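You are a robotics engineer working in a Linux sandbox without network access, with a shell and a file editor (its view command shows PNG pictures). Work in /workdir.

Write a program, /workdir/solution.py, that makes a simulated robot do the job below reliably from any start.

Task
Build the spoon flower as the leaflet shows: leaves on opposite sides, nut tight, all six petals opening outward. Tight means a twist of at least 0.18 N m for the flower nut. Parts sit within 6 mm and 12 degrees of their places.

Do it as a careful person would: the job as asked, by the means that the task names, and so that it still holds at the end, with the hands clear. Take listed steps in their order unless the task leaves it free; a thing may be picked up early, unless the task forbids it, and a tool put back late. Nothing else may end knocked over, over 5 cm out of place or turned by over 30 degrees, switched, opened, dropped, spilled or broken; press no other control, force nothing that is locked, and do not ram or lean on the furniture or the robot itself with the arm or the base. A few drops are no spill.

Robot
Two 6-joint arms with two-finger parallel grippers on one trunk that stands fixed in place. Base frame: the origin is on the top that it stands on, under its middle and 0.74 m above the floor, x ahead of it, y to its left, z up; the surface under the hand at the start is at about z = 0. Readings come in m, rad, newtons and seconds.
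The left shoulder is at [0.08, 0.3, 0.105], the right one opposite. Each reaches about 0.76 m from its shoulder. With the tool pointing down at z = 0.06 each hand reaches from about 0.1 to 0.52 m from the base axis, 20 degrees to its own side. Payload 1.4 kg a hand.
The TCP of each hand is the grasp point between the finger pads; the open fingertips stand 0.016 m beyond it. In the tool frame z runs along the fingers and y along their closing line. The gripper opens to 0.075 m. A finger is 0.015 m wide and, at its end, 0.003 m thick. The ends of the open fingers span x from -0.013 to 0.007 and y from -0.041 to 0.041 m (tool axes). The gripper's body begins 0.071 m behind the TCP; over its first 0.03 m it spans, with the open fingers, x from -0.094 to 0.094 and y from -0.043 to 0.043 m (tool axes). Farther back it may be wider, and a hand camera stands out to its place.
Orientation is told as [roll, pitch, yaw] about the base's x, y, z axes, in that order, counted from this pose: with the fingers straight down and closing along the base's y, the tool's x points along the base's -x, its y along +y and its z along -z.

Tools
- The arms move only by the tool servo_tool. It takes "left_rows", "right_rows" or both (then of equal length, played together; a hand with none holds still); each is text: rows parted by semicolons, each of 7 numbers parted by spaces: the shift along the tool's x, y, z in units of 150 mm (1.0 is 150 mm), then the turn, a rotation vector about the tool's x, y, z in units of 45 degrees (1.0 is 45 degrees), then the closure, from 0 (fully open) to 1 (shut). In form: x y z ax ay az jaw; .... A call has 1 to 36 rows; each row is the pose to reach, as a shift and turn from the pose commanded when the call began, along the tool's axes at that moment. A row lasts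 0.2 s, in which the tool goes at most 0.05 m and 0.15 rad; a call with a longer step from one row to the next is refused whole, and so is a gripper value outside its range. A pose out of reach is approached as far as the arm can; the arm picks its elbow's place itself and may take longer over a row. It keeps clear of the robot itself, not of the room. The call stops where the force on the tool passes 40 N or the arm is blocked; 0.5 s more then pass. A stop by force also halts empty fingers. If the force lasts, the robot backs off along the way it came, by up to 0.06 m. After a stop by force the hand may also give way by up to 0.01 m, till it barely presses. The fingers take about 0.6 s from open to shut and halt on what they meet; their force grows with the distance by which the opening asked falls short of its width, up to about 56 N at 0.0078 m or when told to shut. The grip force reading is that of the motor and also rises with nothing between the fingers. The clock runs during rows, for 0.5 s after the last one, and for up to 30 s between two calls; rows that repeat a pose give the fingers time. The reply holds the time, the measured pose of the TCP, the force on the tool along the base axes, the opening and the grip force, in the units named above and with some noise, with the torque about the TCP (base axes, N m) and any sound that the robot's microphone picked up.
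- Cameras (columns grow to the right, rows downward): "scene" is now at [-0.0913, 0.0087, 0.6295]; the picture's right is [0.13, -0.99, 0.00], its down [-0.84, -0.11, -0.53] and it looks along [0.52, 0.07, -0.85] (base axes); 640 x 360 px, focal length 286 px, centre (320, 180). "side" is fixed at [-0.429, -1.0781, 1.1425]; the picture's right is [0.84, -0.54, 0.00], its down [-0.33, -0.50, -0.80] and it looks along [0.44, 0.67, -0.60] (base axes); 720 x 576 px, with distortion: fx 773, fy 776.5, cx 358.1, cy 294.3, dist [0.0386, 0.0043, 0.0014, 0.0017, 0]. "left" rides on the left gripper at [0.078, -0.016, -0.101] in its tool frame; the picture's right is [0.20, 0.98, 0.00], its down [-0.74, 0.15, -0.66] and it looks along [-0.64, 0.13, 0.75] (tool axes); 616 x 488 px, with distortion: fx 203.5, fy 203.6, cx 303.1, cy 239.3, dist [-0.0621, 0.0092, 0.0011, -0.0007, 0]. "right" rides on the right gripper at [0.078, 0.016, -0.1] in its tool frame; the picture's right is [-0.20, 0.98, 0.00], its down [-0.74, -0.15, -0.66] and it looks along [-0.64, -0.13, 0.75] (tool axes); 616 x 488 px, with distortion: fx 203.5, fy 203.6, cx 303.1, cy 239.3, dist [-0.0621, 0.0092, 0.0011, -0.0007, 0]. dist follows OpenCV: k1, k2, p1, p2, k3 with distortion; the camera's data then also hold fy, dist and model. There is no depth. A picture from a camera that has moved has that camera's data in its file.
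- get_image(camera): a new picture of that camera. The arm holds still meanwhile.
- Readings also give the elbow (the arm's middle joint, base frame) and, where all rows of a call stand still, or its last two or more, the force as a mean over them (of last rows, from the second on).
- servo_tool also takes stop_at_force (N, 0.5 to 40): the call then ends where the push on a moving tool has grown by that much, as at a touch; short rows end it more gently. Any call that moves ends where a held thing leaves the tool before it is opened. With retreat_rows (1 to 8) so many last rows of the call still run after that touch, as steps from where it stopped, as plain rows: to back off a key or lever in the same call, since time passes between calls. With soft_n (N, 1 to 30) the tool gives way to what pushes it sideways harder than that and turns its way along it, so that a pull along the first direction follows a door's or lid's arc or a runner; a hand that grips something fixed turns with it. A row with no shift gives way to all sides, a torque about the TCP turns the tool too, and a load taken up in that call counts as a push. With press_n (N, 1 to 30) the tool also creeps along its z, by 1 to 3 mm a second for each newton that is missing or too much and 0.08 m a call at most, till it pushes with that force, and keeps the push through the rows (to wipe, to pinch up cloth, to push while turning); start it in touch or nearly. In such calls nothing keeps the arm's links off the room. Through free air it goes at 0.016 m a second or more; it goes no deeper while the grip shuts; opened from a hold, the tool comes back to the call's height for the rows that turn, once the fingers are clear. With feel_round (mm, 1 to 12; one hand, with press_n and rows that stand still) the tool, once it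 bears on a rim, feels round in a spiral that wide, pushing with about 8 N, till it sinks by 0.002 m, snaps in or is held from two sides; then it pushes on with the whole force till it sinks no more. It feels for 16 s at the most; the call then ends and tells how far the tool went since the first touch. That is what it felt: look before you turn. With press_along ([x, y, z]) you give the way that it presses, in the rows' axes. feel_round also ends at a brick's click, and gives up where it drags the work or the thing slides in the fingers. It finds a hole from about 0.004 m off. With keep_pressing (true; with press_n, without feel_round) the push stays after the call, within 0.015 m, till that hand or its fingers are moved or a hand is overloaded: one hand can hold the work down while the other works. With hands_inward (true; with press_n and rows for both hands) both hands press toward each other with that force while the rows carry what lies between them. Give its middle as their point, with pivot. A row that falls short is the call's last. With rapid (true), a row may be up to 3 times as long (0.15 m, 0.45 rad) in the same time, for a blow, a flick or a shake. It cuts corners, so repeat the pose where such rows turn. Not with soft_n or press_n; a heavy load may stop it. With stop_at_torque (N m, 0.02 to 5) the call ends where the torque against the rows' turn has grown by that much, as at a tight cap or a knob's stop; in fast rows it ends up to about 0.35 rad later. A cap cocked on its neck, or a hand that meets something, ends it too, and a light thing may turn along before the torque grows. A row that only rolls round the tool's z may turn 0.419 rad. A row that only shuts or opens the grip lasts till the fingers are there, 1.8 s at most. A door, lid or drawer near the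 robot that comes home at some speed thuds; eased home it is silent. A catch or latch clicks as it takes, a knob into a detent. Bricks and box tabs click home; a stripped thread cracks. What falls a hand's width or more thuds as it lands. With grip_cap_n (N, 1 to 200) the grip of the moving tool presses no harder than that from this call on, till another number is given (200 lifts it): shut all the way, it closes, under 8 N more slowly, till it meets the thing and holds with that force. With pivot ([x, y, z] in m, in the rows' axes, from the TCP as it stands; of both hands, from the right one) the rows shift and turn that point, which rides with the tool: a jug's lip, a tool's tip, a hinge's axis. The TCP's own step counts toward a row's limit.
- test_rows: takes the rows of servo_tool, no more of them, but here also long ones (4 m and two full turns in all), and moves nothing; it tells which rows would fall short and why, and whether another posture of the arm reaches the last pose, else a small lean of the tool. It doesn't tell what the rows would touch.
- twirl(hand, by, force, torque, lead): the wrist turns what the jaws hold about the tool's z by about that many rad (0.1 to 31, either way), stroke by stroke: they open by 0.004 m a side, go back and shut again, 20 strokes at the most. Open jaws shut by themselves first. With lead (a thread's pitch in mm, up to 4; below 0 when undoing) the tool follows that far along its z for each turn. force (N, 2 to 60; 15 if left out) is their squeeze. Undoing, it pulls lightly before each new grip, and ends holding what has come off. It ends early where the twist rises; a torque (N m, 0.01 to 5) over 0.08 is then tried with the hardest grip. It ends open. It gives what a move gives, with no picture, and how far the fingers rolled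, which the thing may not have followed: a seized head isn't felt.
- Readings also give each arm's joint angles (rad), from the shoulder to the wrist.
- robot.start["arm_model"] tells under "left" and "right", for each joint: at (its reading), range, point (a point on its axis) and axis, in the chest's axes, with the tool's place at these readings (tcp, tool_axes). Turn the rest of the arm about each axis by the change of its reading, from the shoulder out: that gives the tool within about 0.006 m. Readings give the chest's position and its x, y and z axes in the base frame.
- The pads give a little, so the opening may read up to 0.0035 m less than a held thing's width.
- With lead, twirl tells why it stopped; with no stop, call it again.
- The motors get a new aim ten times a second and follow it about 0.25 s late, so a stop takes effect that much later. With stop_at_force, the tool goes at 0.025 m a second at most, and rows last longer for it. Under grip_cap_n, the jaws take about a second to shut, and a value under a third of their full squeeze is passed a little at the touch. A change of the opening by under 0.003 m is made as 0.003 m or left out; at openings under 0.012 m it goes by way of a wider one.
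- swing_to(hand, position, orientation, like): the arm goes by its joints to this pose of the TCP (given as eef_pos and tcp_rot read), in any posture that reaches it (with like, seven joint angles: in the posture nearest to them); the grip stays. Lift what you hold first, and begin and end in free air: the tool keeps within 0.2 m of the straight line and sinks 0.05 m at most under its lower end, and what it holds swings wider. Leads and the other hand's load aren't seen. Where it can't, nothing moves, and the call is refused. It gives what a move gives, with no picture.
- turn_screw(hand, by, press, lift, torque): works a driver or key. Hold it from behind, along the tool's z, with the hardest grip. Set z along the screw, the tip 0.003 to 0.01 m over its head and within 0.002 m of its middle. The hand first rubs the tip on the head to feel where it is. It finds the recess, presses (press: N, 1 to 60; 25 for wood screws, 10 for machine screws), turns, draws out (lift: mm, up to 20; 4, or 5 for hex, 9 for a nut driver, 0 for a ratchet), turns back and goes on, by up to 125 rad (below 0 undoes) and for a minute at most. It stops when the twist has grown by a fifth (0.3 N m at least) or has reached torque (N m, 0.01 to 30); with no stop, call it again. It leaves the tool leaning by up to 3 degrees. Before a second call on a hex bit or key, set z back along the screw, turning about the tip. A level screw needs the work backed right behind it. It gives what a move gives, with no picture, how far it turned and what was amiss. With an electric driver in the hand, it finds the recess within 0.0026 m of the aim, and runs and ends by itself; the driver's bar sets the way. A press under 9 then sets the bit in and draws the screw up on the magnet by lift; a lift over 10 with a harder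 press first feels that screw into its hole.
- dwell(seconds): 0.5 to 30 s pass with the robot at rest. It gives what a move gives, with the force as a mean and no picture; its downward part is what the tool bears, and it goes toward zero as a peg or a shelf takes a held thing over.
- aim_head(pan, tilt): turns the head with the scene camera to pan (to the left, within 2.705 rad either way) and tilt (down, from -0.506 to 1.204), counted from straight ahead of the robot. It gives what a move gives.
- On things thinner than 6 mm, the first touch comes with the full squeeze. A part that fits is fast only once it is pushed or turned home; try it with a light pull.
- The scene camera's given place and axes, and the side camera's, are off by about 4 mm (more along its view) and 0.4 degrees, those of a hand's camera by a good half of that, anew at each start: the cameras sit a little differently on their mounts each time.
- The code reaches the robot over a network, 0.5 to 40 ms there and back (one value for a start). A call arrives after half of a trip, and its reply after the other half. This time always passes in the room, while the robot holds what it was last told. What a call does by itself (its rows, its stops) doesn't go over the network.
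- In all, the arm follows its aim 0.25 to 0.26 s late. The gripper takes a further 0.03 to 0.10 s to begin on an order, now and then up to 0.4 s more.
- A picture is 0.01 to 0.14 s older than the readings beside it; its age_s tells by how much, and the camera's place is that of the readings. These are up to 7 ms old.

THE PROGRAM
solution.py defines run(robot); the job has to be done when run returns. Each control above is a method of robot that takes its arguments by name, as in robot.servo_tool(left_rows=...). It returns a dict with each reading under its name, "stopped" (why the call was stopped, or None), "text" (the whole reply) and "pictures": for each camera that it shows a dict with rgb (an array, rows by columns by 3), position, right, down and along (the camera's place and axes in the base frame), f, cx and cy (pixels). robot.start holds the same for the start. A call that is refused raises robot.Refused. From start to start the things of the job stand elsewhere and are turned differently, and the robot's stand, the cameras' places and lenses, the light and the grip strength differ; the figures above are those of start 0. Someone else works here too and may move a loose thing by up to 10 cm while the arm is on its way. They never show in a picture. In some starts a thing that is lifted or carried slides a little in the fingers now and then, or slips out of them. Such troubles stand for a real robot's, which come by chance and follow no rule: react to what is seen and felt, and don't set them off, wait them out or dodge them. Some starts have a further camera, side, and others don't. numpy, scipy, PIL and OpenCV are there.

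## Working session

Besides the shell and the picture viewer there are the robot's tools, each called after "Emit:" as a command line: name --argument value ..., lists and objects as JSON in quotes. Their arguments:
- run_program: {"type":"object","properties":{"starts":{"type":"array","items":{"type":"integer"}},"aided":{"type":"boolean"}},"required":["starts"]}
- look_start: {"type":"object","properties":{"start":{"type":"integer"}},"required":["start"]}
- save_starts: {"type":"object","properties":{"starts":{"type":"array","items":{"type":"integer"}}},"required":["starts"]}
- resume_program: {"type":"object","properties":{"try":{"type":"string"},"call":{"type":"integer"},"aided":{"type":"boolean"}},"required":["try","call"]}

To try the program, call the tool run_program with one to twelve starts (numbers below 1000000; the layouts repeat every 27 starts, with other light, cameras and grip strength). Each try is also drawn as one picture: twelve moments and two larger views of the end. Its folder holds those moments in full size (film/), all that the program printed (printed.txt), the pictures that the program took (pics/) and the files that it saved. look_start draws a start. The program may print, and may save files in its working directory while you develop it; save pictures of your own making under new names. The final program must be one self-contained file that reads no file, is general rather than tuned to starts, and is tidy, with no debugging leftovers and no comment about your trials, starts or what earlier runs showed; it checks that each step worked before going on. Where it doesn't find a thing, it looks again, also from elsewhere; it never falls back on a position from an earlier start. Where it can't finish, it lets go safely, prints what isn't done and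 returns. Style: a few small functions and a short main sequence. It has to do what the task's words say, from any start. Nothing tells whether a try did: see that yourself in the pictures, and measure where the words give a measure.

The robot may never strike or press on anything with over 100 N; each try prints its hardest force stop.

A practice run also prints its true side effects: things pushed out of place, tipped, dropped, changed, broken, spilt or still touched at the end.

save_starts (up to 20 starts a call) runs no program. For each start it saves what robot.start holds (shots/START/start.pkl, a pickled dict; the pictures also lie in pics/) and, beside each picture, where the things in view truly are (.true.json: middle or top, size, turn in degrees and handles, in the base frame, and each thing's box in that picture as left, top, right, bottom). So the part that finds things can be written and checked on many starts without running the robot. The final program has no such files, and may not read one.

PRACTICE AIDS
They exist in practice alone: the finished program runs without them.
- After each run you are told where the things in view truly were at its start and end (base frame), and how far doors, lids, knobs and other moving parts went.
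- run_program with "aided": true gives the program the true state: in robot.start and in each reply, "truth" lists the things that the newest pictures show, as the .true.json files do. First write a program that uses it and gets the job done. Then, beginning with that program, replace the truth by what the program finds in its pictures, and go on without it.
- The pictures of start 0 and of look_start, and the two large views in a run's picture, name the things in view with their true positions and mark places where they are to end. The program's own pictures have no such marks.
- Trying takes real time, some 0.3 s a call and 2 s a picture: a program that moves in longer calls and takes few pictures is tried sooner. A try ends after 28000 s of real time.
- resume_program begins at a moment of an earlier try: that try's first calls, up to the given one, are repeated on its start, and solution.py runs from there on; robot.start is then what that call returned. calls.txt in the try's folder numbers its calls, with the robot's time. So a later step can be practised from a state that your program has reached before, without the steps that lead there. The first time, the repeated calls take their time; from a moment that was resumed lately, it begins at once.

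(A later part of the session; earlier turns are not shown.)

```bash
cd /workdir; cat src/j_survey.py src/k_pick.py
```

```text
# ---------------------------------------------------------------- looking over the bench

def bench_end(view):
    """The y of the bench's left end."""
    cells = grid((-0.05, 0.5), (-0.2, 1.1), (0, 0), 4 * MM)[:, :, 0]
    pixels = view.project(cells)
    tone, shown = sample(tones(view), pixels), view.shows(pixels)
    usual = np.median(tone[shown & (abs(cells) < 0.2).all(-1)], 0)
    bare = shown & (abs(tone - usual) < [0.55, 0.1, 0.15]).all(-1)
    label = cv2.connectedComponents(bare.astype(np.uint8))[1]
    bare &= np.bincount(label.ravel())[label] > 400
    return cells[0, np.flatnonzero(bare.sum(0) > 8)[-1], 1]


def wake(world):
    """Lifts both hands and finds the bench's end."""
    for arm in world.arms:
        arm.travel([FOLDED + [arm.q[0], 0, 0, 0, 0, 0]])
    world.robot.aim_head(pan=0.4, tilt=1.05)
    world.end = bench_end(world.look())
    world.limits[1, 1] = world.end + 0.045


def outlooks(arm, points, distances, rises):
    """Random hand poses in reach, and their cameras, that look down on one of the points from those distances and slopes."""
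    def draw(low, high):
        return RNG.uniform(low, high, 30000)

    camera = (shift(*RNG.choice(points, 30000).T) @ turn("z", draw(-np.pi, np.pi)) @ turn("y", np.arccos(-draw(*rises)))
              @ shift(z=-np.exp(draw(*np.log(distances)))) @ turn("z", draw(-np.pi, np.pi))
              @ turn("x", draw(-0.3, 0.7)) @ turn("y", draw(-0.7, 0.7)))
    camera = camera[slack(arm.joints(camera @ inv(arm.mount()))) > 0.12]
    return camera @ inv(arm.mount()), camera


def in_sight(arm, cameras, targets, margin):
    """Which targets lie in the picture of each camera pose, by that margin beside the arm's own hand."""
    P = apply(inv(cameras), targets)
    shown = (abs(P[..., :2]) + 2 * margin < [1.3, 1.05] * P[..., 2:]).all(-1)
    for solid in hand_solids(arm.gap):
        shown[shown] = ~solid.hides(arm.mount()[:3, 3], apply(arm.mount(), P[shown]), margin)
    return shown


def lookouts(world, arm, targets, count, covered):
    """Hand poses that show the targets from near by, above all those that are little covered so far."""
    hand, camera = outlooks(arm, targets, (0.2, 0.42), (0.7, 1))
    q, eye = arm.joints(hand), camera[:, :3, 3]
    good = np.flatnonzero((camera[:, 2, 2] < -0.55) & (abs(eye[:, 2] - 0.27) < 0.09) & (hand[:, 2, 3] > 0.16))[:2500]
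    good = good[world.space(arm).clearance(q[good], arm.gap) > 15 * MM]
    q, hand, eye = q[good], hand[good], eye[good, None]
    worth = in_sight(arm, camera[good], targets, 5 * MM) * eye[..., 2] / np.maximum(norm(targets - eye, axis=-1), 0.28) ** 5
    chosen = []
    for _ in range(count if len(good) else 0):
        best = np.log(20 + covered + worth).sum(1).argmax()
        chosen.append(best)
        covered += worth[best]
        worth[norm(eye - eye[best], axis=(1, 2)) < 0.08] *= 0.2
    return hand[sorted(chosen, key=lambda i: q[i, 5])]


def tour(world):
    """Pictures of the work place by both hands' cameras. The hands keep above all that may stand there."""
    targets = grid((0.02, 0.62), (world.end - 0.76, world.end), (0, 0), 0.05).reshape(-1, 3)
    for arm in world.arms:
        world.park(arm)
    top = world.stand.shape.points[:, 2].max() + 6 * MM
    world.clutter = np.vstack([world.clutter, grid((0.26, 0.54), (-0.8, 1), (top, top), 0.01).reshape(-1, 3),
                               grid((0.54, 0.8), (-0.8, 1), (0.2, 0.28), 0.01).reshape(-1, 3)])
    views, covered = [], np.zeros(len(targets))
    for arm, count in (world.right, 10), (world.left, 14):
        for T in lookouts(world, arm, targets, count, covered):
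            with contextlib.suppress(Failed):
                world.move(arm, T)
                views.append(world.look(arm))
        world.park(arm)
    return views


def viewpoint(space, point, eyes, rises, size):
    """The hand pose from which the camera adds most to what these eyes tell of a thing of that size at the point.
    It looks down at a slope between the rises. Returns the doubt that is left and the pose."""
    def told(eye):
        ray = unit(point - eye)
        return (np.eye(3) - ray[:, :, None] * ray[:, None]) / np.maximum(norm(point - eye, axis=1), 0.1 + size)[:, None, None] ** 2

    arm = space.arm
    hand, camera = outlooks(arm, [point], (0.09 + size, 0.5), rises)
    good = in_sight(arm, camera, point, 20 * MM)[:, 0]
    hand, eye = hand[good], camera[good, :3, 3]
    doubt = np.trace(inv(told(np.reshape(eyes, (-1, 3))).sum(0) + told(eye) + 5 * np.eye(3)), axis1=1, axis2=2)
    for some in np.array_split(np.argsort(doubt), 1 + len(doubt) // 100):
        sight = point + unit(eye[some] - point)[:, None] * np.arange(size, 0.09 + size, 2 * MM)[:, None]
        some = some[space.tree.query(sight)[0].min(1) > 3 * MM]
        for i in some[space.clearance(arm.joints(hand[some]), arm.gap) > 10 * MM]:
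            if apart(np.c_[np.linspace(point, eye[i], 60), np.zeros(60)], space.other) > 3 * MM:
                return doubt[i], hand[i]
    return np.inf, None


def look_closer(world, point, count, rises, size, used=()):
    """Near pictures of a point from different sides, and from others than those already used."""
    views = []
    for _ in range(count):
        eyes = [view.eye for view in [*used, *views]]
        doubt, T, arm = min(((*viewpoint(world.space(arm, alone=True), point, eyes, rises, size), arm) for arm in world.arms),
                            key=first)
        with contextlib.suppress(Failed):
            if T is not None:
                world.move(arm, T)
                if apart(np.c_[np.linspace(point, (T @ arm.mount())[:3, 3], 30), np.full(30, size)], world.space(arm).other) < 0:
                    world.park(world.other(arm))
                views.append(world.look(arm))
    return views


def find_fixtures(world, views):
    """Finds the stand and the boards, and by them the errors of the arms."""
    votes, things = Votes(views, world.end), []
    for kind in FIXTURES:
        places = [p for p in votes.peaks(kind, 8) if all(norm((p - thing.middle)[:2]) > 0.1 for thing in things)]
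        T, merit = max((guess(votes, kind, 0, p, 0) for p in places), key=lambda each: each[1], default=(None, 0))
        if merit < 0.15:
            raise Failed(f"the {kind} is not in sight")
        things.append(Part(kind, T))
    calibrate(world.arms, views, things, (50, 40, 30, 24, 18, 12, 8, 6, 4, 3, 2, 2))
    for board in things[1:]:
        ways = [board.T, board.T @ turn("z", np.pi)]
        board.T = max(ways, key=lambda T: sum(evidence(board.shape, T, view, 2)[2].sum() for view in views))
    return things


def find_parts(world, votes, kind, count, earlier):
    """Adds the parts of a kind to the world; doubtful ones are looked at again from near by."""
    def is_new(part):
        alike = [apply(p.T, p.shape.skin) for p in world.parts if p.kind == "stand" or KINDS[p.kind][0] == KINDS[kind][0]]
        skin = apply(part.T, part.shape.skin)
        return (cKDTree(np.vstack(alike)).query(skin)[0] < 4 * MM).mean() < 0.35 and -6 * MM < skin[:, 2].min() < 0.03

    places = votes.peaks(kind, 2 * count + 6)
    guesses = [examine(votes, kind, p, [T for T in earlier if norm(apply(T, SHAPES[kind].middle) - p) < 0.025]) for p in places]
    for part in sorted(guesses, key=lambda each: -each.score):
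        if len(world.loose(kind)) < count and part.score > 0.3 and is_new(part):
            if part.score < 0.66:
                for view in look_closer(world, part.middle, 2, (0.55, 1), 0.04):
                    votes.add(view)
                part = examine(votes, kind, part.middle, [part.T], 2)
            if part.score > 0.4 and is_new(part):
                world.parts.append(part)


def flats(stand, views):
    """How far the stem's flats are turned in the stand's frame, by the steps in tone across the stem."""
    turns, cells = np.arange(-30, 30) * DEG, grid((0, 0), (-7 * MM, 7 * MM), (0.135, 0.166), 0.1 * MM)[0]
    merit = np.zeros(len(turns))
    for view in views:
        eye = apply(inv(stand), view.eye)[0]
        strip = sample(tones(view), view.project(apply(stand @ turn("z", heading(eye)), cells)))
        step = np.sqrt(np.median(norm(np.gradient(ndimage.uniform_filter1d(strip, 30, 1), axis=0), axis=-1), 1))
        step -= ndimage.gaussian_filter1d(step, 8)
        angles = wrap(turns - heading(eye), np.pi / 3)[:, None] + np.array([-90, -30, 30, 90]) * DEG
        corners = np.sin(angles) / (1 / (4.65 * MM) - np.cos(angles) / norm(eye[:2]))
        alone = np.minimum(np.diff(corners, prepend=-1), np.diff(corners, append=1)).clip(max=MM) / (2 * MM) + 0.5
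        shifts = np.linspace(-MM, MM, 21)[:, None, None]
        merit += (alone * np.interp(corners + shifts, cells[:, 0, 1], step)).sum(-1).max(0)
    return turns[merit.argmax()]


def by_leaves(stand, votes):
    """How far the stand is turned in its frame, by where the pictures show its leaves."""
    turns, skin = np.arange(-180, 180, 2) * DEG, stand.shape.skin
    blades = skin[(norm(skin[:, :2], axis=1) > 0.035) & (abs(skin[:, 2] - 0.1) < 0.055)][::20]
    points = apply(stand.T @ turn("z", turns), blades)
    seen = [vote(view, points, view.colours) for view in votes.views]
    return turns[sum(weight * (label == list(COLOURS).index("green")) for label, weight in seen).sum(1).argmax()]


def survey(world):
    """Looks over the bench and finds the stand, the loose parts and all that is in the way."""
    stand, views = world.stand, tour(world)
    things = find_fixtures(world, views)
    votes = Votes(views, world.end)
    stand.T = shift(*things[0].T[:2, 3]) @ turn("z", heading(stand.T[:3, 0]))
    if LEAF in world.built:
        stand.T = stand.T @ turn("z", by_leaves(stand, votes))
    earlier, world.parts = world.parts, [stand] + things[1:]
    world.clutter = clutter(views, world.parts, world.end)
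    world.limits[0, 2] = 0.045          # till the loose parts are known, the hands keep above them
    kinds = [STEPS[step][0] for step in world.to_do()]
    for kind in "holder", "petal", "leaf", "sleeve", "disc", "nut":
        if kind in kinds:
            find_parts(world, votes, kind, kinds.count(kind), [part.T for part in earlier if part.kind == kind])
    near = look_closer(world, apply(stand.T, [0, 0, 0.16])[0], 4, (0.1, 0.6), 0.035 if HOLDER in world.built else 0.012)
    world.limits[0, 2] = -1
    calibrate(world.arms, votes.views + near, world.parts, (12, 10, 8, 6, 4, 3, 2, 2, 1.5))
    yaw = heading(stand.T[:3, 0])
    if LEAF not in world.built:
        yaw = wrap(yaw + flats(stand.T, near) + np.pi / 2, np.pi / 3) - np.pi / 2
    stand.T = shift(*stand.T[:3, 3]) @ turn("z", yaw)
    world.clutter = clutter(views, world.parts, world.end)
# ---------------------------------------------------------------- picking parts up

FORCE, UP, BACK = 40, shift(z=LIFT), shift(z=-LIFT)


def check_hold(arm, part):
    if not -4.5 * MM < arm.gap - part.width < 2.5 * MM:
        raise Failed(f"the {part.kind} is not in the {arm.side} hand as it should be")


def close_on(world, arm, part, pose, width):
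    """From close by, looks whether the part is still there, and shuts the hand on it in that pose."""
    start, giver = arm.pose, part.arm
    arm.settle(start, 1.5 * MM)
    screens = [(hand_solids(giver.gap), giver.pose)] if giver else []
    spread = [3 * MM] * 3 + [3 * DEG] * 3 if giver else [4 * MM, 4 * MM, 1.5 * MM, 1e-4, 1e-4, 8 * DEG]
    views, frame = [world.look(arm)], shift(*part.middle)
    T, met = max((fit(part.shape, part.T, views, spread, reaches + (4, 3, 2, 2, 1.5), screens, frame=frame)
                  for reaches in ((), (14, 8))), key=lambda each: each[1].mean())
    if met.mean() < 0.25:
        raise Failed(f"the {part.kind} is no longer where it was")
    goal = T @ pose
    near = shift(*unit((start - part.T @ pose)[:3, 3]) * 9 * MM) @ goal
    arm.glide(start, near, 4 * MM)
    arm.settle(near, 1.2 * MM, 5)
    arm.glide(near, goal)
    if norm((arm.pose - goal)[:3, 3]) > 2 * MM:
        arm.settle(goal, 2 * MM, 4)
    x, _, z = (inv(arm.pose) @ goal)[:3, 3]
    arm.grip(0, FORCE)
    part.arm, part.hold, part.width = arm, shift(x, 0, z) @ inv(pose), width
    check_hold(arm, part)


def take(world, arm, part, choice):
    """Picks a part off the bench with the best of these grasps."""
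    goal = part.T @ choice.poses[0]
    arm.grip(choice.width + SPARE)
    world.make_room(arm, goal)
    world.move(arm, UP @ goal)
    arm.settle(UP @ goal, 1.5 * MM)
    close_on(world, arm, part, choice.poses[0], choice.width)
    arm.glide(arm.pose, shift(z=0.045) @ goal, 8 * MM)
    check_hold(arm, part)


def put(world, arm, place):
    """Sets the part that the arm holds down in that pose."""
    part = world.held(arm)
    goal = shift(z=0.5 * MM) @ place @ inv(part.hold)
    world.make_room(arm, goal)
    world.move(arm, UP @ goal)
    arm.settle(UP @ goal, 1.5 * MM)
    arm.glide(UP @ goal, goal, 3 * MM)
    part.arm, part.T = None, shift(*(arm.pose - goal)[:2, 3]) @ place
    arm.grip(part.width + SPARE)
    arm.glide(goal, UP @ goal, 8 * MM)


def relocate(world, part, taker, wanted):
    helper, choice, place = better_place(world, part, taker, wanted)
    take(world, helper, part, choice)
    put(world, helper, place)


def pick_up(world, arm, part, wanted):
    """Picks a part up with one of the wanted grasps; if need be, it is first put in a better place."""
    for _ in range(3):
        choice = to_pick(world.space(arm, [part], alone=True), part.T, wanted, MM)
        if len(choice.poses):
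            return take(world, arm, part, choice)
        relocate(world, part, arm, wanted)
    raise Failed(f"the {part.kind} cannot be picked up as it has to be")


@functools.cache
def offers():
    """Easy poses of the right hand between the two arms."""
    q = RNG.uniform(LOW, HIGH, (400000, 6))
    poses = forward("right", q[slack(q) > 15 * DEG])
    return poses[(abs(poses[:, :3, 3] - [0.28, 0, 0.21]) < [0.17, 0.3, 0.13]).all(1)]


def beside(pose, width, wanted):
    """The wanted grasps that the left hand can take while the right one holds the part in that pose."""
    left, right = hand_balls("left", wanted.width + SPARE), hand_balls("right", width + SPARE)
    for balls in left, right:
        balls[2 * len(FINGER_BALLS):, 3] += 6 * MM
    room = apart(carry(wanted.poses, left), carry(pose, right)) - 3 * MM
    reached = (slack(backward("left", offers()[:300, None] @ inv(pose) @ wanted.poses)) > 15 * DEG).mean(0)
    return wanted.rated(np.minimum(room, (reached - 0.015) * 0.1), 0)


def meeting(world, part, wanted):
    """The pose in which the right hand is to hold the part out, and the grasp with which the left one takes it."""
    wanted = beside(inv(part.hold), part.width, wanted)
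    T, which = RNG.choice(offers(), 20000) @ part.hold, RNG.integers(len(wanted.poses), size=20000)
    hands = [(world.right, T @ inv(part.hold), part.width + SPARE), (world.left, T @ wanted.poses[which], wanted.width + SPARE)]
    good = np.flatnonzero(slack(world.left.joints(hands[1][1])) > 10 * DEG)[:500]
    room, bodies = [], []
    for arm, poses, gap in hands:
        stations = [(poses[good], gap), (poses[good] @ BACK, gap)]
        room.append(room_along(world.space(arm, [part], alone=True), stations))
        balls = np.concatenate([each for poses, _ in stations for each in body(arm, arm.joints(poses), gap)], 1)
        bodies.append(balls[:, balls[0, :, 3] > 0.012])
    room = np.min(room + [apart(*bodies) - 10 * MM], 0)
    if room.max() < 2 * MM:
        raise Failed(f"no room to hand the {part.kind} over")
    best = good[(np.minimum(room, 12 * MM) + wanted.merit[which[good]] - T[good, 2, 3] / 50 - (room < 2 * MM)).argmax()]
    return T[best], wanted.poses[which[best]]


def hand_over(world, part, wanted):
    """Passes a part from the right hand to the left one."""
    left, right = world.arms
    T, pose = meeting(world, part, wanted)
    left.grip(wanted.width + SPARE)
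    giving, gap = T @ inv(part.hold), part.width + SPARE
    world.move(right, giving)
    right.settle(giving, 1.5 * MM)
    part.T = right.pose @ part.hold
    world.follow(left, left.joints(part.T @ pose @ BACK))
    left.settle(part.T @ pose @ BACK, 1.5 * MM)
    close_on(world, left, part, pose, wanted.width)
    right.grip(gap)
    right.glide(giving, giving @ BACK, 6 * MM)


@functools.lru_cache(8)
def first_grasp(world, kind, pitch, wanted):
    """The arm that is to pick a part up, and its grasps: the left one if it can at once hold it as wanted."""
    choice = from_above(kind, pitch, wanted)
    if len(choice.poses):
        return world.left, choice
    choice = from_above(kind, pitch, grasps(kind, False)[0])
    fitting = np.array([beside(pose, choice.width, wanted).best for pose in choice.poses]).clip(min=-1)
    return world.right, choice.rated(fitting - fitting.max(initial=-0.5) + 4 * MM, 0)


def fetch(world, kind, wishes):
    """Gets the handiest part of that kind into the left hand, held as in one of the wishes."""
    plans = []
    for part in world.loose(kind):
        spaces, movable = {arm: world.space(arm, [part], alone=True) for arm in world.arms}, ease(world, part)
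        for wanted in wishes:
            arm, choice = first_grasp(world, kind, pitch_of(part), wanted)
            if len(choice.poses):
                merit = max(to_pick(spaces[arm], part.T, choice, MM).best, movable - 0.05, -1) + wanted.best
                plans.append((merit - 0.06 * (arm is world.right), part, wanted, arm, choice))
    if not plans:
        raise Failed(f"there is no {kind} that can be taken")
    _, part, wanted, arm, choice = max(plans, key=first)
    pick_up(world, arm, part, choice)
    if arm is world.right:
        hand_over(world, part, wanted)
    return part


def put_away(world, arm):
    """Sets down what the arm still holds, wherever there is room."""
    part = world.held(arm)
    space, held = world.space(arm, alone=True), Grasps(inv(part.hold)[None], np.zeros(1), part.width)
    for place in free_places(space, part.kind, KINDS[part.kind][1]):
        if to_pick(space, place, held, 1.5 * MM).best > -1:
            return put(world, arm, place)
    raise Failed(f"no place for the {part.kind}")
```

```bash
cd /workdir; cat src/l_mount.py src/m_main.py dev2.py x1.py build.py
```

```text
# ---------------------------------------------------------------- mounting parts

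STEM_TOP, SOCKET_TOP = 189 * MM, 170 * MM
TURNS = {"sleeve": 18, "leaf": 1, "holder": 6, "disc": 18, "nut": 18, "petal": 1}    # in how many ways each part fits
NUT_RUN, STROKE = 7 * MM, 90 * DEG     # how far the nut runs down the thread, and how far one stroke turns it
TWIST = 0.22                           # N m; 0.18 counts as tight


def at_height(world, T, height):
    """The same poses at that height over the stand's foot."""
    return shift(z=world.stand.T[2, 3] + height - T[..., 2, 3]) @ T


def rim_of(world, kind, seat):
    """The pose in which a part first meets the stem or its socket."""
    return at_height(world, seat, SOCKET_TOP if kind == "petal" else STEM_TOP)


def release_gap(kind, width):
    return width + (SPARE / 2 if kind == "petal" else SPARE)


def room_to_mount(world, space, kind, seats, poses, width):
    """The clearance with which the hand can bring the part to each seat in each grasp, and let go."""
    low = at_height(world, seats, np.maximum(seats[:, 2, 3] - world.stand.T[2, 3], 0.145))[:, None]
    above, gap = shift(z=12 * MM) @ rim_of(world, kind, seats)[:, None], release_gap(kind, width)
    stations = [(low @ poses, gap), (above @ poses, width)] + [(low @ poses @ shift(z=-back), gap) for back in (LIFT / 3, LIFT)]
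    return room_along(space, stations)


def wishes_for(world, kind, seats):
    """The families of grasps in which a part can be mounted on one of these seats."""
    space = world.space(world.left, alone=True)
    wishes = [choice.rated(room_to_mount(world, space, kind, seats, choice.poses, choice.width).max(0), 1.5 * MM)
              for choice in grasps(kind)]
    return [wanted for wanted in wishes if len(wanted.poses)]


def choose_sides(world):
    """Takes another pair of the stem's flats for the leaves if the arm cannot bring them to the leaflet's pair."""
    def merit(angle):
        seats = world.seat(LEAF) @ turn("z", np.array([[angle], [angle + np.pi]]))
        return min(4 * MM, *[max([from_above("leaf", 20, wanted).best for wanted in wishes_for(world, "leaf", seat)] + [-1])
                             for seat in seats])

    world.stand.T = world.stand.T @ turn("z", max([0, 60 * DEG, -60 * DEG], key=merit))


def register(world, view, spot, screens):
    """Shifts the view so that it shows the flower around that spot where it is known to be."""
    stand = world.stand
    piece = stand.shape.near(apply(inv(stand.T), spot)[0], 0.05)
    T, met = max((fit(piece, stand.T, [view], [2 * MM] * 3 + [1e-5] * 3, reaches + (3, 2, 2, 1.5), screens, loose=1e-5)
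                  for reaches in ((), (8,))), key=lambda each: each[1].mean())
    view.T = stand.T @ inv(T) @ view.T
    return met.mean()


def lookout_posts(world, part, spot):
    """Poses of the right hand from which it sees, across the left camera's view, the spot where the part is to go in."""
    space, posts = world.space(world.right), []
    eye = (world.left.pose @ world.left.mount())[:3, 3]
    for _ in range(2 if part.kind == "petal" else 1):
        T = viewpoint(space, spot, [eye], (0.05, 0.6), 8 * MM)[1]
        if T is not None:
            posts.append(T)
            eye = (T @ world.right.mount())[:3, 3]
    return posts


def measure(world, part, posts):
    """Finds the held part's pose against the flower in the same pictures, and from it how the hand holds it."""
    left, right = world.arms
    views = [world.look(left)]
    for post in posts:
        with contextlib.suppress(Blocked):
            if norm(right.pose - post) > 0.1:
                world.follow(right, right.joints(post))
            views.append(world.look(right))
    posts.reverse()
    pad, T, hand = left.pose @ PAD, left.pose @ part.hold, (hand_solids(left.gap), left.pose)
    seen = [register(world, view, T[:3, 3], [hand, (part.shape.solids, T)]) for view in views]
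    screens, spread = [hand, (world.stand.shape.solids, world.stand.T)], [2 * MM] * 3 + [3 * DEG, 5 * DEG, 3 * DEG]
    options = dict(screens=screens, loose=0.25 * MM, frame=pad)
    T, met = fit(part.shape, T, views, spread, (5, 4, 3, 2, 2, 1.5, 1.5), **options)
    if met.mean() < 0.5:
        slid = [pad @ turn("y", angle * DEG) @ inv(pad) @ T for angle in (-24, -12, 0, 12, 24)]
        T, met = best_fit(part.shape, [T] + [fit(part.shape, S, views, spread, (16, 10), **options)[0] for S in slid],
                          views, spread, (5, 4, 3, 2, 2, 1.5, 1.5), **options)
    if max(seen) < 0.3 or met.mean() < 0.3:
        raise Failed(f"the {part.kind} and the flower are not seen where they should be")
    part.hold = inv(left.pose) @ T
    return T


def enter(world, part, seat):
    """Lines the held part up over the stem or its socket, by sight, and starts it in."""
    arm, rim = world.left, rim_of(world, part.kind, seat)
    arm.settle(shift(z=10 * MM) @ rim @ inv(part.hold))
    posts = lookout_posts(world, part, rim[:3, 3] + [0, 0, 5 * MM])
    measure(world, part, posts)
    for offset in np.r_[np.zeros((2, 3)), ring(0.8 * MM, 0, 4), ring(1.4 * MM, 0, 4, np.pi / 4)]:
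        above = shift(z=4 * MM) @ rim @ shift(*offset)
        for _ in range(4):
            arm.settle(above @ inv(part.hold), 0.4 * MM, 4)
            if norm((measure(world, part, posts) - above)[:2, 3]) < (0.45 if part.kind == "petal" else 0.7) * MM:
                break
        top = above @ inv(part.hold)
        arm.glide(top, shift(z=-10 * MM) @ top, 1.2 * MM)
        if measure(world, part, posts)[2, 3] < rim[2, 3] - 2.3 * MM:
            return
        arm.glide(shift(z=-10 * MM) @ top, shift(z=3 * MM) @ top, 3 * MM)
    raise Failed(f"the {part.kind} does not go in")


def lower(world, part, seat):
    """Takes the started part down as far as the hand has room, with a slight twist wherever it catches."""
    arm, last, yaw = world.left, world.left.pose, 0
    way = shift(z=np.arange((last @ part.hold - seat)[2, 3].clip(0), -1.5 * MM, -0.5 * MM)) @ seat
    poses, gap = way @ inv(part.hold), release_gap(part.kind, part.width)
    room = room_along(world.space(arm, alone=True), [(poses, gap), (poses @ BACK, gap)])
    count = np.logical_and.accumulate((room > 2 * MM) | (way[:, 2, 3] > 0.145)).sum()
    world.make_room(arm, np.r_[poses[:count], poses[:count] @ BACK])
    for T in way[:count][::-18][::-1]:
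        for yaw in yaw + np.array([0, 4, -4, 8, -8, 12, -12]) * DEG:
            goal = T @ turn("z", yaw) @ inv(part.hold)
            arm.glide(last, goal, 1.5 * MM)
            last = goal
            if (arm.pose - goal)[2, 3] < 5 * MM:
                break
        else:
            raise Failed(f"the {part.kind} sticks")


def confirm(world, step, seat):
    """Looks whether the part of a step sits at that seat, if in doubt again from elsewhere, and notes what is seen."""
    kind, stand, views = STEPS[step][0], world.stand, []
    shape, middle = SHAPES[kind], apply(seat, SHAPES[kind].middle)[0]
    starts = seat @ turn("z", np.array([-8, 0, 8] if kind in ("leaf", "holder") else [0]) * DEG)
    for _ in range(2):
        world.record(step, seat)
        fresh = look_closer(world, middle, 2, (0.15, 0.75), 0.035, views)
        world.record(step, None)
        for view in fresh:
            register(world, view, middle, [(shape.solids, seat)])
        views += fresh
        T, met = best_fit(shape, starts, views, [MM, MM, 2 * MM, 2 * DEG, 2 * DEG, 6 * DEG], (5, 4, 3, 2, 2, 1.5),
                          [(stand.shape.solids, stand.T)])
        if met.mean() > 0.4 and norm((T - seat)[:3, 3]) < 3.5 * MM:
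            world.record(step, T if kind == "petal" else seat @ turn("z", heading((inv(seat) @ T)[:3, 0])))
            return True
    return False


def mount(world, step):
    """Fetches the part of a step and puts it on the flower."""
    kind, arm = STEPS[step][0], world.left
    seats = world.seat(step) @ turn("z", np.arange(TURNS[kind]) * 2 * np.pi / TURNS[kind])
    part = fetch(world, kind, wishes_for(world, kind, seats))
    room = room_to_mount(world, world.space(arm, alone=True), kind, seats, inv(part.hold), part.width)[:, 0]
    bend = abs(arm.joints(seats @ inv(part.hold))[:, 4:]).sum(1)
    seat = seats[(np.minimum(room, 5 * MM) - bend * MM).argmax()]
    above = shift(z=12 * MM) @ rim_of(world, kind, seat)
    world.move(arm, above @ inv(part.hold))
    try:
        enter(world, part, seat)
        lower(world, part, seat)
    except Failed:
        arm.glide(arm.pose, shift(z=(above - arm.pose @ part.hold)[2, 3]) @ arm.pose, 3 * MM)
        raise
    pose = arm.pose
    world.parts.remove(part)
    arm.grip(release_gap(kind, part.width))
    arm.glide(pose, pose @ BACK, 5 * MM)
    if not confirm(world, step, seat):
        raise Failed(f"the {kind} is not in its place")


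def tighten(world):
    """Runs the nut down with a light grip, stroke by stroke, and then twists it tight with a firm one."""
    def hand(angle, sunk):
        return seat @ shift(z=-sunk) @ turn("z", start - angle) @ shift(z=19 * MM) @ pointing(0, 30 * DEG) @ inv(PAD)

    def swing(angle):
        reached = wrap(heading(hand(0, 0)[:3, 1]) - heading(arm.pose[:3, 1]))
        arm.wiggle(arm.joints(hand(np.linspace(reached, angle, 12), sunk)), fade=0)

    arm, seat, gap = world.left, world.seat(NUT), grasps("nut")[0].width + SPARE
    start = heading(apply(inv(seat), SHOULDER["left"])[0]) + np.pi + STROKE / 2
    arm.grip(gap)
    world.park(world.right)
    world.move(arm, hand(STROKE / 2, 0) @ BACK)
    arm.glide(hand(STROKE / 2, 0) @ BACK, hand(STROKE / 2, 0), 4 * MM)
    firm, tight = False, False
    for stroke in range(45):
        sunk = min(stroke * 0.3 * MM, NUT_RUN - MM)
        swing(0)
        angles = np.linspace(0, 0.6 * STROKE, 37) if firm else np.linspace(0, STROKE, 16)
        arm.settle(hand(0, sunk), 1.2 * MM)
        arm.grip(0, 45 if firm else 20)
        try:
            arm.send(arm.joints(hand(angles, sunk + MM * angles / STROKE))[1:], stop_at_torque=TWIST if firm else TWIST / 2)
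        except Failed as stop:
            firm, tight = True, firm and "torque" in str(stop)
        arm.grip(gap)
        if tight:
            break
    swing(STROKE / 2)
    arm.glide(hand(STROKE / 2, sunk), hand(STROKE / 2, sunk) @ BACK, 5 * MM)
    world.tight = tight and confirm(world, NUT, shift(z=-NUT_RUN) @ seat)
    holder = world.stand.T @ world.built[HOLDER]
    if not world.tight:
        world.record(NUT, seat)
        raise Failed("the nut has not come tight on its seat")
    if not confirm(world, HOLDER, holder):
        world.record(HOLDER, holder)
# ---------------------------------------------------------------- the job

def review(world, steps):
    """Looks which of these steps are done."""
    for step in steps:
        confirm(world, step, world.stand.T @ world.built[step] if step in world.built else world.seat(step))


def free_hands(world):
    """Sets down what the hands still hold and draws them back."""
    for arm in world.arms:
        part = world.held(arm)
        if part and arm.gap < 1.2 * MM:
            world.parts.remove(part)
        elif part:
            put_away(world, arm)
    for arm in world.arms:
        world.park(arm)


def build(world):
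    """Takes the steps that are left, in the leaflet's order."""
    if LEAF not in world.built:
        choose_sides(world)
    for part in world.parts[len(FIXTURES):]:
        if ease(world, part, later=True) < min(ease(world, part) - MM, -2 * MM):    # the flower would shut it off
            relocate(world, part, world.left, grasps(part.kind)[0])
    for step in range(len(STEPS)):
        if step not in world.built:
            mount(world, step)
        if step == NUT and not world.tight:
            tighten(world)
    review(world, range(NUT + 1, len(STEPS) - 1))


def run(robot):
    world = World(robot)
    wake(world)
    for attempt in range(10):
        try:
            free_hands(world)
            survey(world)
            review(world, world.to_do()[:attempt > 0])
            build(world)
        except Failed as trouble:
            print(f"Trouble: {trouble}.")
        if not world.to_do():
            break
    with contextlib.suppress(Failed):
        free_hands(world)
    undone = [f"{STEPS[step][0]} (step {step + 1})" for step in world.to_do()] + ["tightening the nut"] * (not world.tight)
    print("Not done: " + ", ".join(undone) if undone else "The flower is built.")
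"""dev harness, appended to the program for aided runs"""
import sys,pickle,os,time,traceback; sys.path.insert(0,'/workdir')
np.set_printoptions(precision=2,suppress=True,linewidth=200)
NAME={'stem sleeve':'sleeve','spoon leaf':'leaf','petal holder':'holder','centre disc':'disc','flower nut':'nut','spoon petal':'petal','flower stand':'stand','stem parts board':'stem board','petal board':'petal board'}
REC=[];TRUTH={};T0=time.time();LOG=open('log.txt','w',buffering=1); NCALL=[0]; WORLD=[]; LAST={}; U6=np.array([MM]*3+[DEG]*3); FITS=[]
def log(*a): print(f'{time.time()-T0:5.0f} c{NCALL[0]} v{len(REC)}',*a,file=LOG)
class Spy:
    def __init__(s,r): s.r=r
    def __getattr__(s,k):
        f=getattr(s.r,k)
        if not callable(f) or k=='Refused': return f
        def g(**a):
            NCALL[0]+=1; r=f(**a); LAST[k]=r
            if k=='get_image':
                s.truth=r.get('truth',[])
                for t in s.truth: TRUTH[t['name'],tuple(t['centre'])]=dict(t,n=len(REC))
            elif r.get('stopped') or any('out of reach' in key for key in r):
                log('STOP',k,r.get('stopped'),{key:r[key] for key in r if 'reach' in key or 'force' in key or 'torque' in key},[x.q/DEG for x in WORLD[0].arms] if WORLD else '')
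                pickle.dump((a,{key:r[key] for key in r if key!='pictures'},[x.command for x in WORLD[0].arms] if WORLD else None),open(f'stop{NCALL[0]}.pkl','wb'))
            return r
        return g
_init=View.__init__
def _hook(s,p,a,b):
    _init(s,p,a,b); s.n=len(REC); REC.append(1)
    pickle.dump((dict(p,rgb=cv2.imencode('.png',p['rgb'])[1]),a and (a.side,a.play.copy(),a.gap),b,a and a.errors,WORLD and state(WORLD[0],False)),open(f'view{s.n}.pkl','wb'))
View.__init__=_hook
_winit=World.__init__
def _whook(s,robot): _winit(s,Spy(robot)); WORLD[:]=[s]
World.__init__=_whook
def safe(f,*a,**k):
    try: f and f(*a,**k)
    except Exception as e: log('hook error',repr(e),traceback.extract_tb(e.__traceback__)[-1].lineno)
def around(name,before=None,after=None):
    g=globals()[name]
    def h(*a,**k):
        t=time.time(); safe(before,*a,**k)
        try: r=g(*a,**k)
        except Failed as e:
            if not hasattr(e,'told'): e.told=1; log('FAILED in',name,e,[f.name for f in traceback.extract_tb(e.__traceback__)][1:],fits())
            raise
        safe(after,r,time.time()-t,*a,**k); return r
    globals()[name]=h
def after(name,f): around(name,None,f)
def state(w,full=True): return dict(errors=[a.errors for a in w.arms],end=w.end,clutter=w.clutter if full else None,parts=[(p.kind,p.T,p.score,p.arm and p.arm.side,p.hold,p.width) for p in w.parts],built=dict(w.built),tight=w.tight,truth=list(TRUTH.values()) if full else getattr(w.robot,'truth',None) if 'truth' in w.robot.__dict__ else None,views=len(REC),q=[a.q for a in w.arms],gap=[a.gap for a in w.arms],play=[a.play for a in w.arms],jaw=[a.jaw for a in w.arms],bias=[a.bias for a in w.arms],call=NCALL[0])
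def dump(name): pickle.dump(state(WORLD[0]),open(f'{name}.pkl','wb'))
def restore(robot,file):
    S=pickle.load(open(file,'rb')); w=World(robot); w.end=S['end']; w.limits[1,1]=w.end+0.045; w.clutter=S['clutter']; w.tight=S['tight']; w.parts=[]
    for a,e,j,b,p in zip(w.arms,S['errors'],S['jaw'],S['bias'],S['play']): a.errors,a.jaw,a.bias,a.play=e,j,b,p
    for k,T,s,side,hold,width in S['parts']:
        p=Part(k,T,s); p.arm,p.hold,p.width=side and getattr(w,side),hold,width; w.parts.append(p)
    w.stand=w.parts[0]
    for k,T in S['built'].items(): w.record(k,w.stand.T@T)
    NCALL[0]+=S['call']; return w
def tr(kind,p):
    T=[t for t in TRUTH.values() if NAME.get(t['name'])==kind]; new=[t for t in T if t['n']>=len(REC)-1 and norm(p-t['centre'])<0.03]
    return min(new or T,key=lambda t:norm(p-t['centre']),default=dict(centre=[0,0,0],yaw=0,tilt=0))
def offset(w): return (apply(w.stand.T,[0,0,0.0945])[0]-tr('stand',w.stand.T[:3,3])['centre'])
def versus(kind,T):
    m=apply(T,SHAPES[kind].points); m=apply(T,SHAPES[kind].middle)[0]; t=tr(kind,m)
    return f"true-seen {(t['centre']-m+offset(WORLD[0]))/MM} yaw {t['yaw']}/{heading(T[:3,0])/DEG:.0f} tilt {t['tilt']}/{np.arccos(T[2,2].clip(-1,1))/DEG:.1f}"
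def report(w):
    off=np.mean([(p.middle-tr(p.kind,p.middle)['centre'])*[1,1,0] for p in w.parts[:3]],0); out=[]
    for p in w.parts[3:]:
        t=tr(p.kind,p.middle); out.append(f"{p.kind[:2]}{p.score*100:.0f}/{norm(p.middle-off-t['centre'])/MM:.0f}/{np.arccos(p.T[2,2].clip(-1,1))/DEG-t['tilt']:.0f}")
    return f"stand {w.stand.T[:3,3]/MM} yaw {heading(w.stand.T[:3,0])/DEG:.0f} "+' '.join(out)
def fits(n=8):
    s=' '.join(f'{x*100:.0f}' for x in FITS[-n:]); FITS.clear(); return '['+s+']'
def tilt(T): return round(float(np.arccos(-T[2,2].clip(-1,1))/DEG))
after('fit',lambda r,*a,**k:FITS.append(r[1].mean()))
after('look_closer',lambda r,t,w,p,*a:log('   closer',[(v.n,v.arm.side[0],round(float(norm(v.eye-p)),2)) for v in r],round(t)))
after('find_fixtures',lambda r,t,*a:log('   fixtures',round(t)))
after('find_parts',lambda r,t,w,v,k,*a:log('   found',k,np.array([p.score for p in w.loose(k)]),round(t)))
after('survey',lambda r,t,w:(log('SURVEY',report(w),round(t)),dump(f'survey{len(w.built)}')))
around('mount',lambda w,s:(dump(f'mount{s}'),log('MOUNT',s,STEPS[s][0])),lambda r,t,*a:log('  mounted',round(t)))
around('tighten',lambda w:(dump('tighten'),log('TIGHTEN')),lambda r,t,*a:log('  tight',round(t)))
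around('take',lambda w,a,p,c:log('  take',a.side,p.kind,p.middle/MM,'tilt',tilt(p.T@c.poses[0]),'rel',tilt(c.poses[0]),'merit',round(c.best/MM,1)))
def _before_close(w,a,p,pose,width): FITS.clear(); LAST['T']=p.T
around('close_on',_before_close,lambda r,t,w,a,p,pose,width:log('   closed',fits(),'gap',round(a.gap/MM,1),'moved',untwist(inv(LAST['T'])@a.pose@p.hold)/U6,'miss',(p.hold@pose)[:3,3]/MM))
around('put',lambda w,a,place:log('  put',a.side,place[:3,3]/MM))
around('hand_over',lambda *a:(dump(f'over{len(WORLD[0].built)}'),log('  hand over')))
after('meeting',lambda r,t,*a:log('   meeting',r[0][:3,3]/MM,'rel',tilt(r[1]),round(t)))
after('better_place',lambda r,t,*a:log('  better place',r[0].side,round(t)))
around('enter',lambda w,p,seat:(dump(f'enter{len(w.built)}'),LAST.update(seat=seat),log('  enter',w.left.q/DEG)))
def _before_measure(w,p,posts): FITS.clear(); LAST['hold']=p.hold
around('measure',_before_measure,lambda T,t,w,p,posts:log('   measure',fits(),'off',untwist(inv(rim_of(w,p.kind,LAST['seat']))@T)/U6,'hold',(untwist(inv(PAD)@p.hold@inv(LAST['hold'])@PAD)/U6).round(1),versus(p.kind,T)))
after('lower',lambda r,t,w,p,seat:log('  lowered',untwist(inv(seat)@w.left.pose@p.hold)/U6))
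around('confirm',lambda *a:FITS.clear(),lambda r,t,w,s,seat:log('  confirm',s,r,fits(),untwist(inv(seat)@w.stand.T@w.built[s])/U6 if r else '',versus(STEPS[s][0],seat)))
def _put_after(r,t,w,a,place): pass
for _n in 'put_away','free_hands','review','fetch': around(_n)
def run(robot):
    world=World(robot); wake(world)
    try:
        free_hands(world); survey(world); build(world); free_hands(world); print('done')
    except Failed as e: print('Trouble',e); dump('end')
    print(round(time.time()-T0),len(REC))
import glob,sys
def text(extra=''):
    return '\n\n'.join(open(f).read() for f in sorted(glob.glob('/workdir/src/*.py')))+extra
if __name__=='__main__':
    extra=''.join('\n\n'+open(f).read() for f in sys.argv[1:])
    open('/workdir/solution.py','w').write(text(extra))
```

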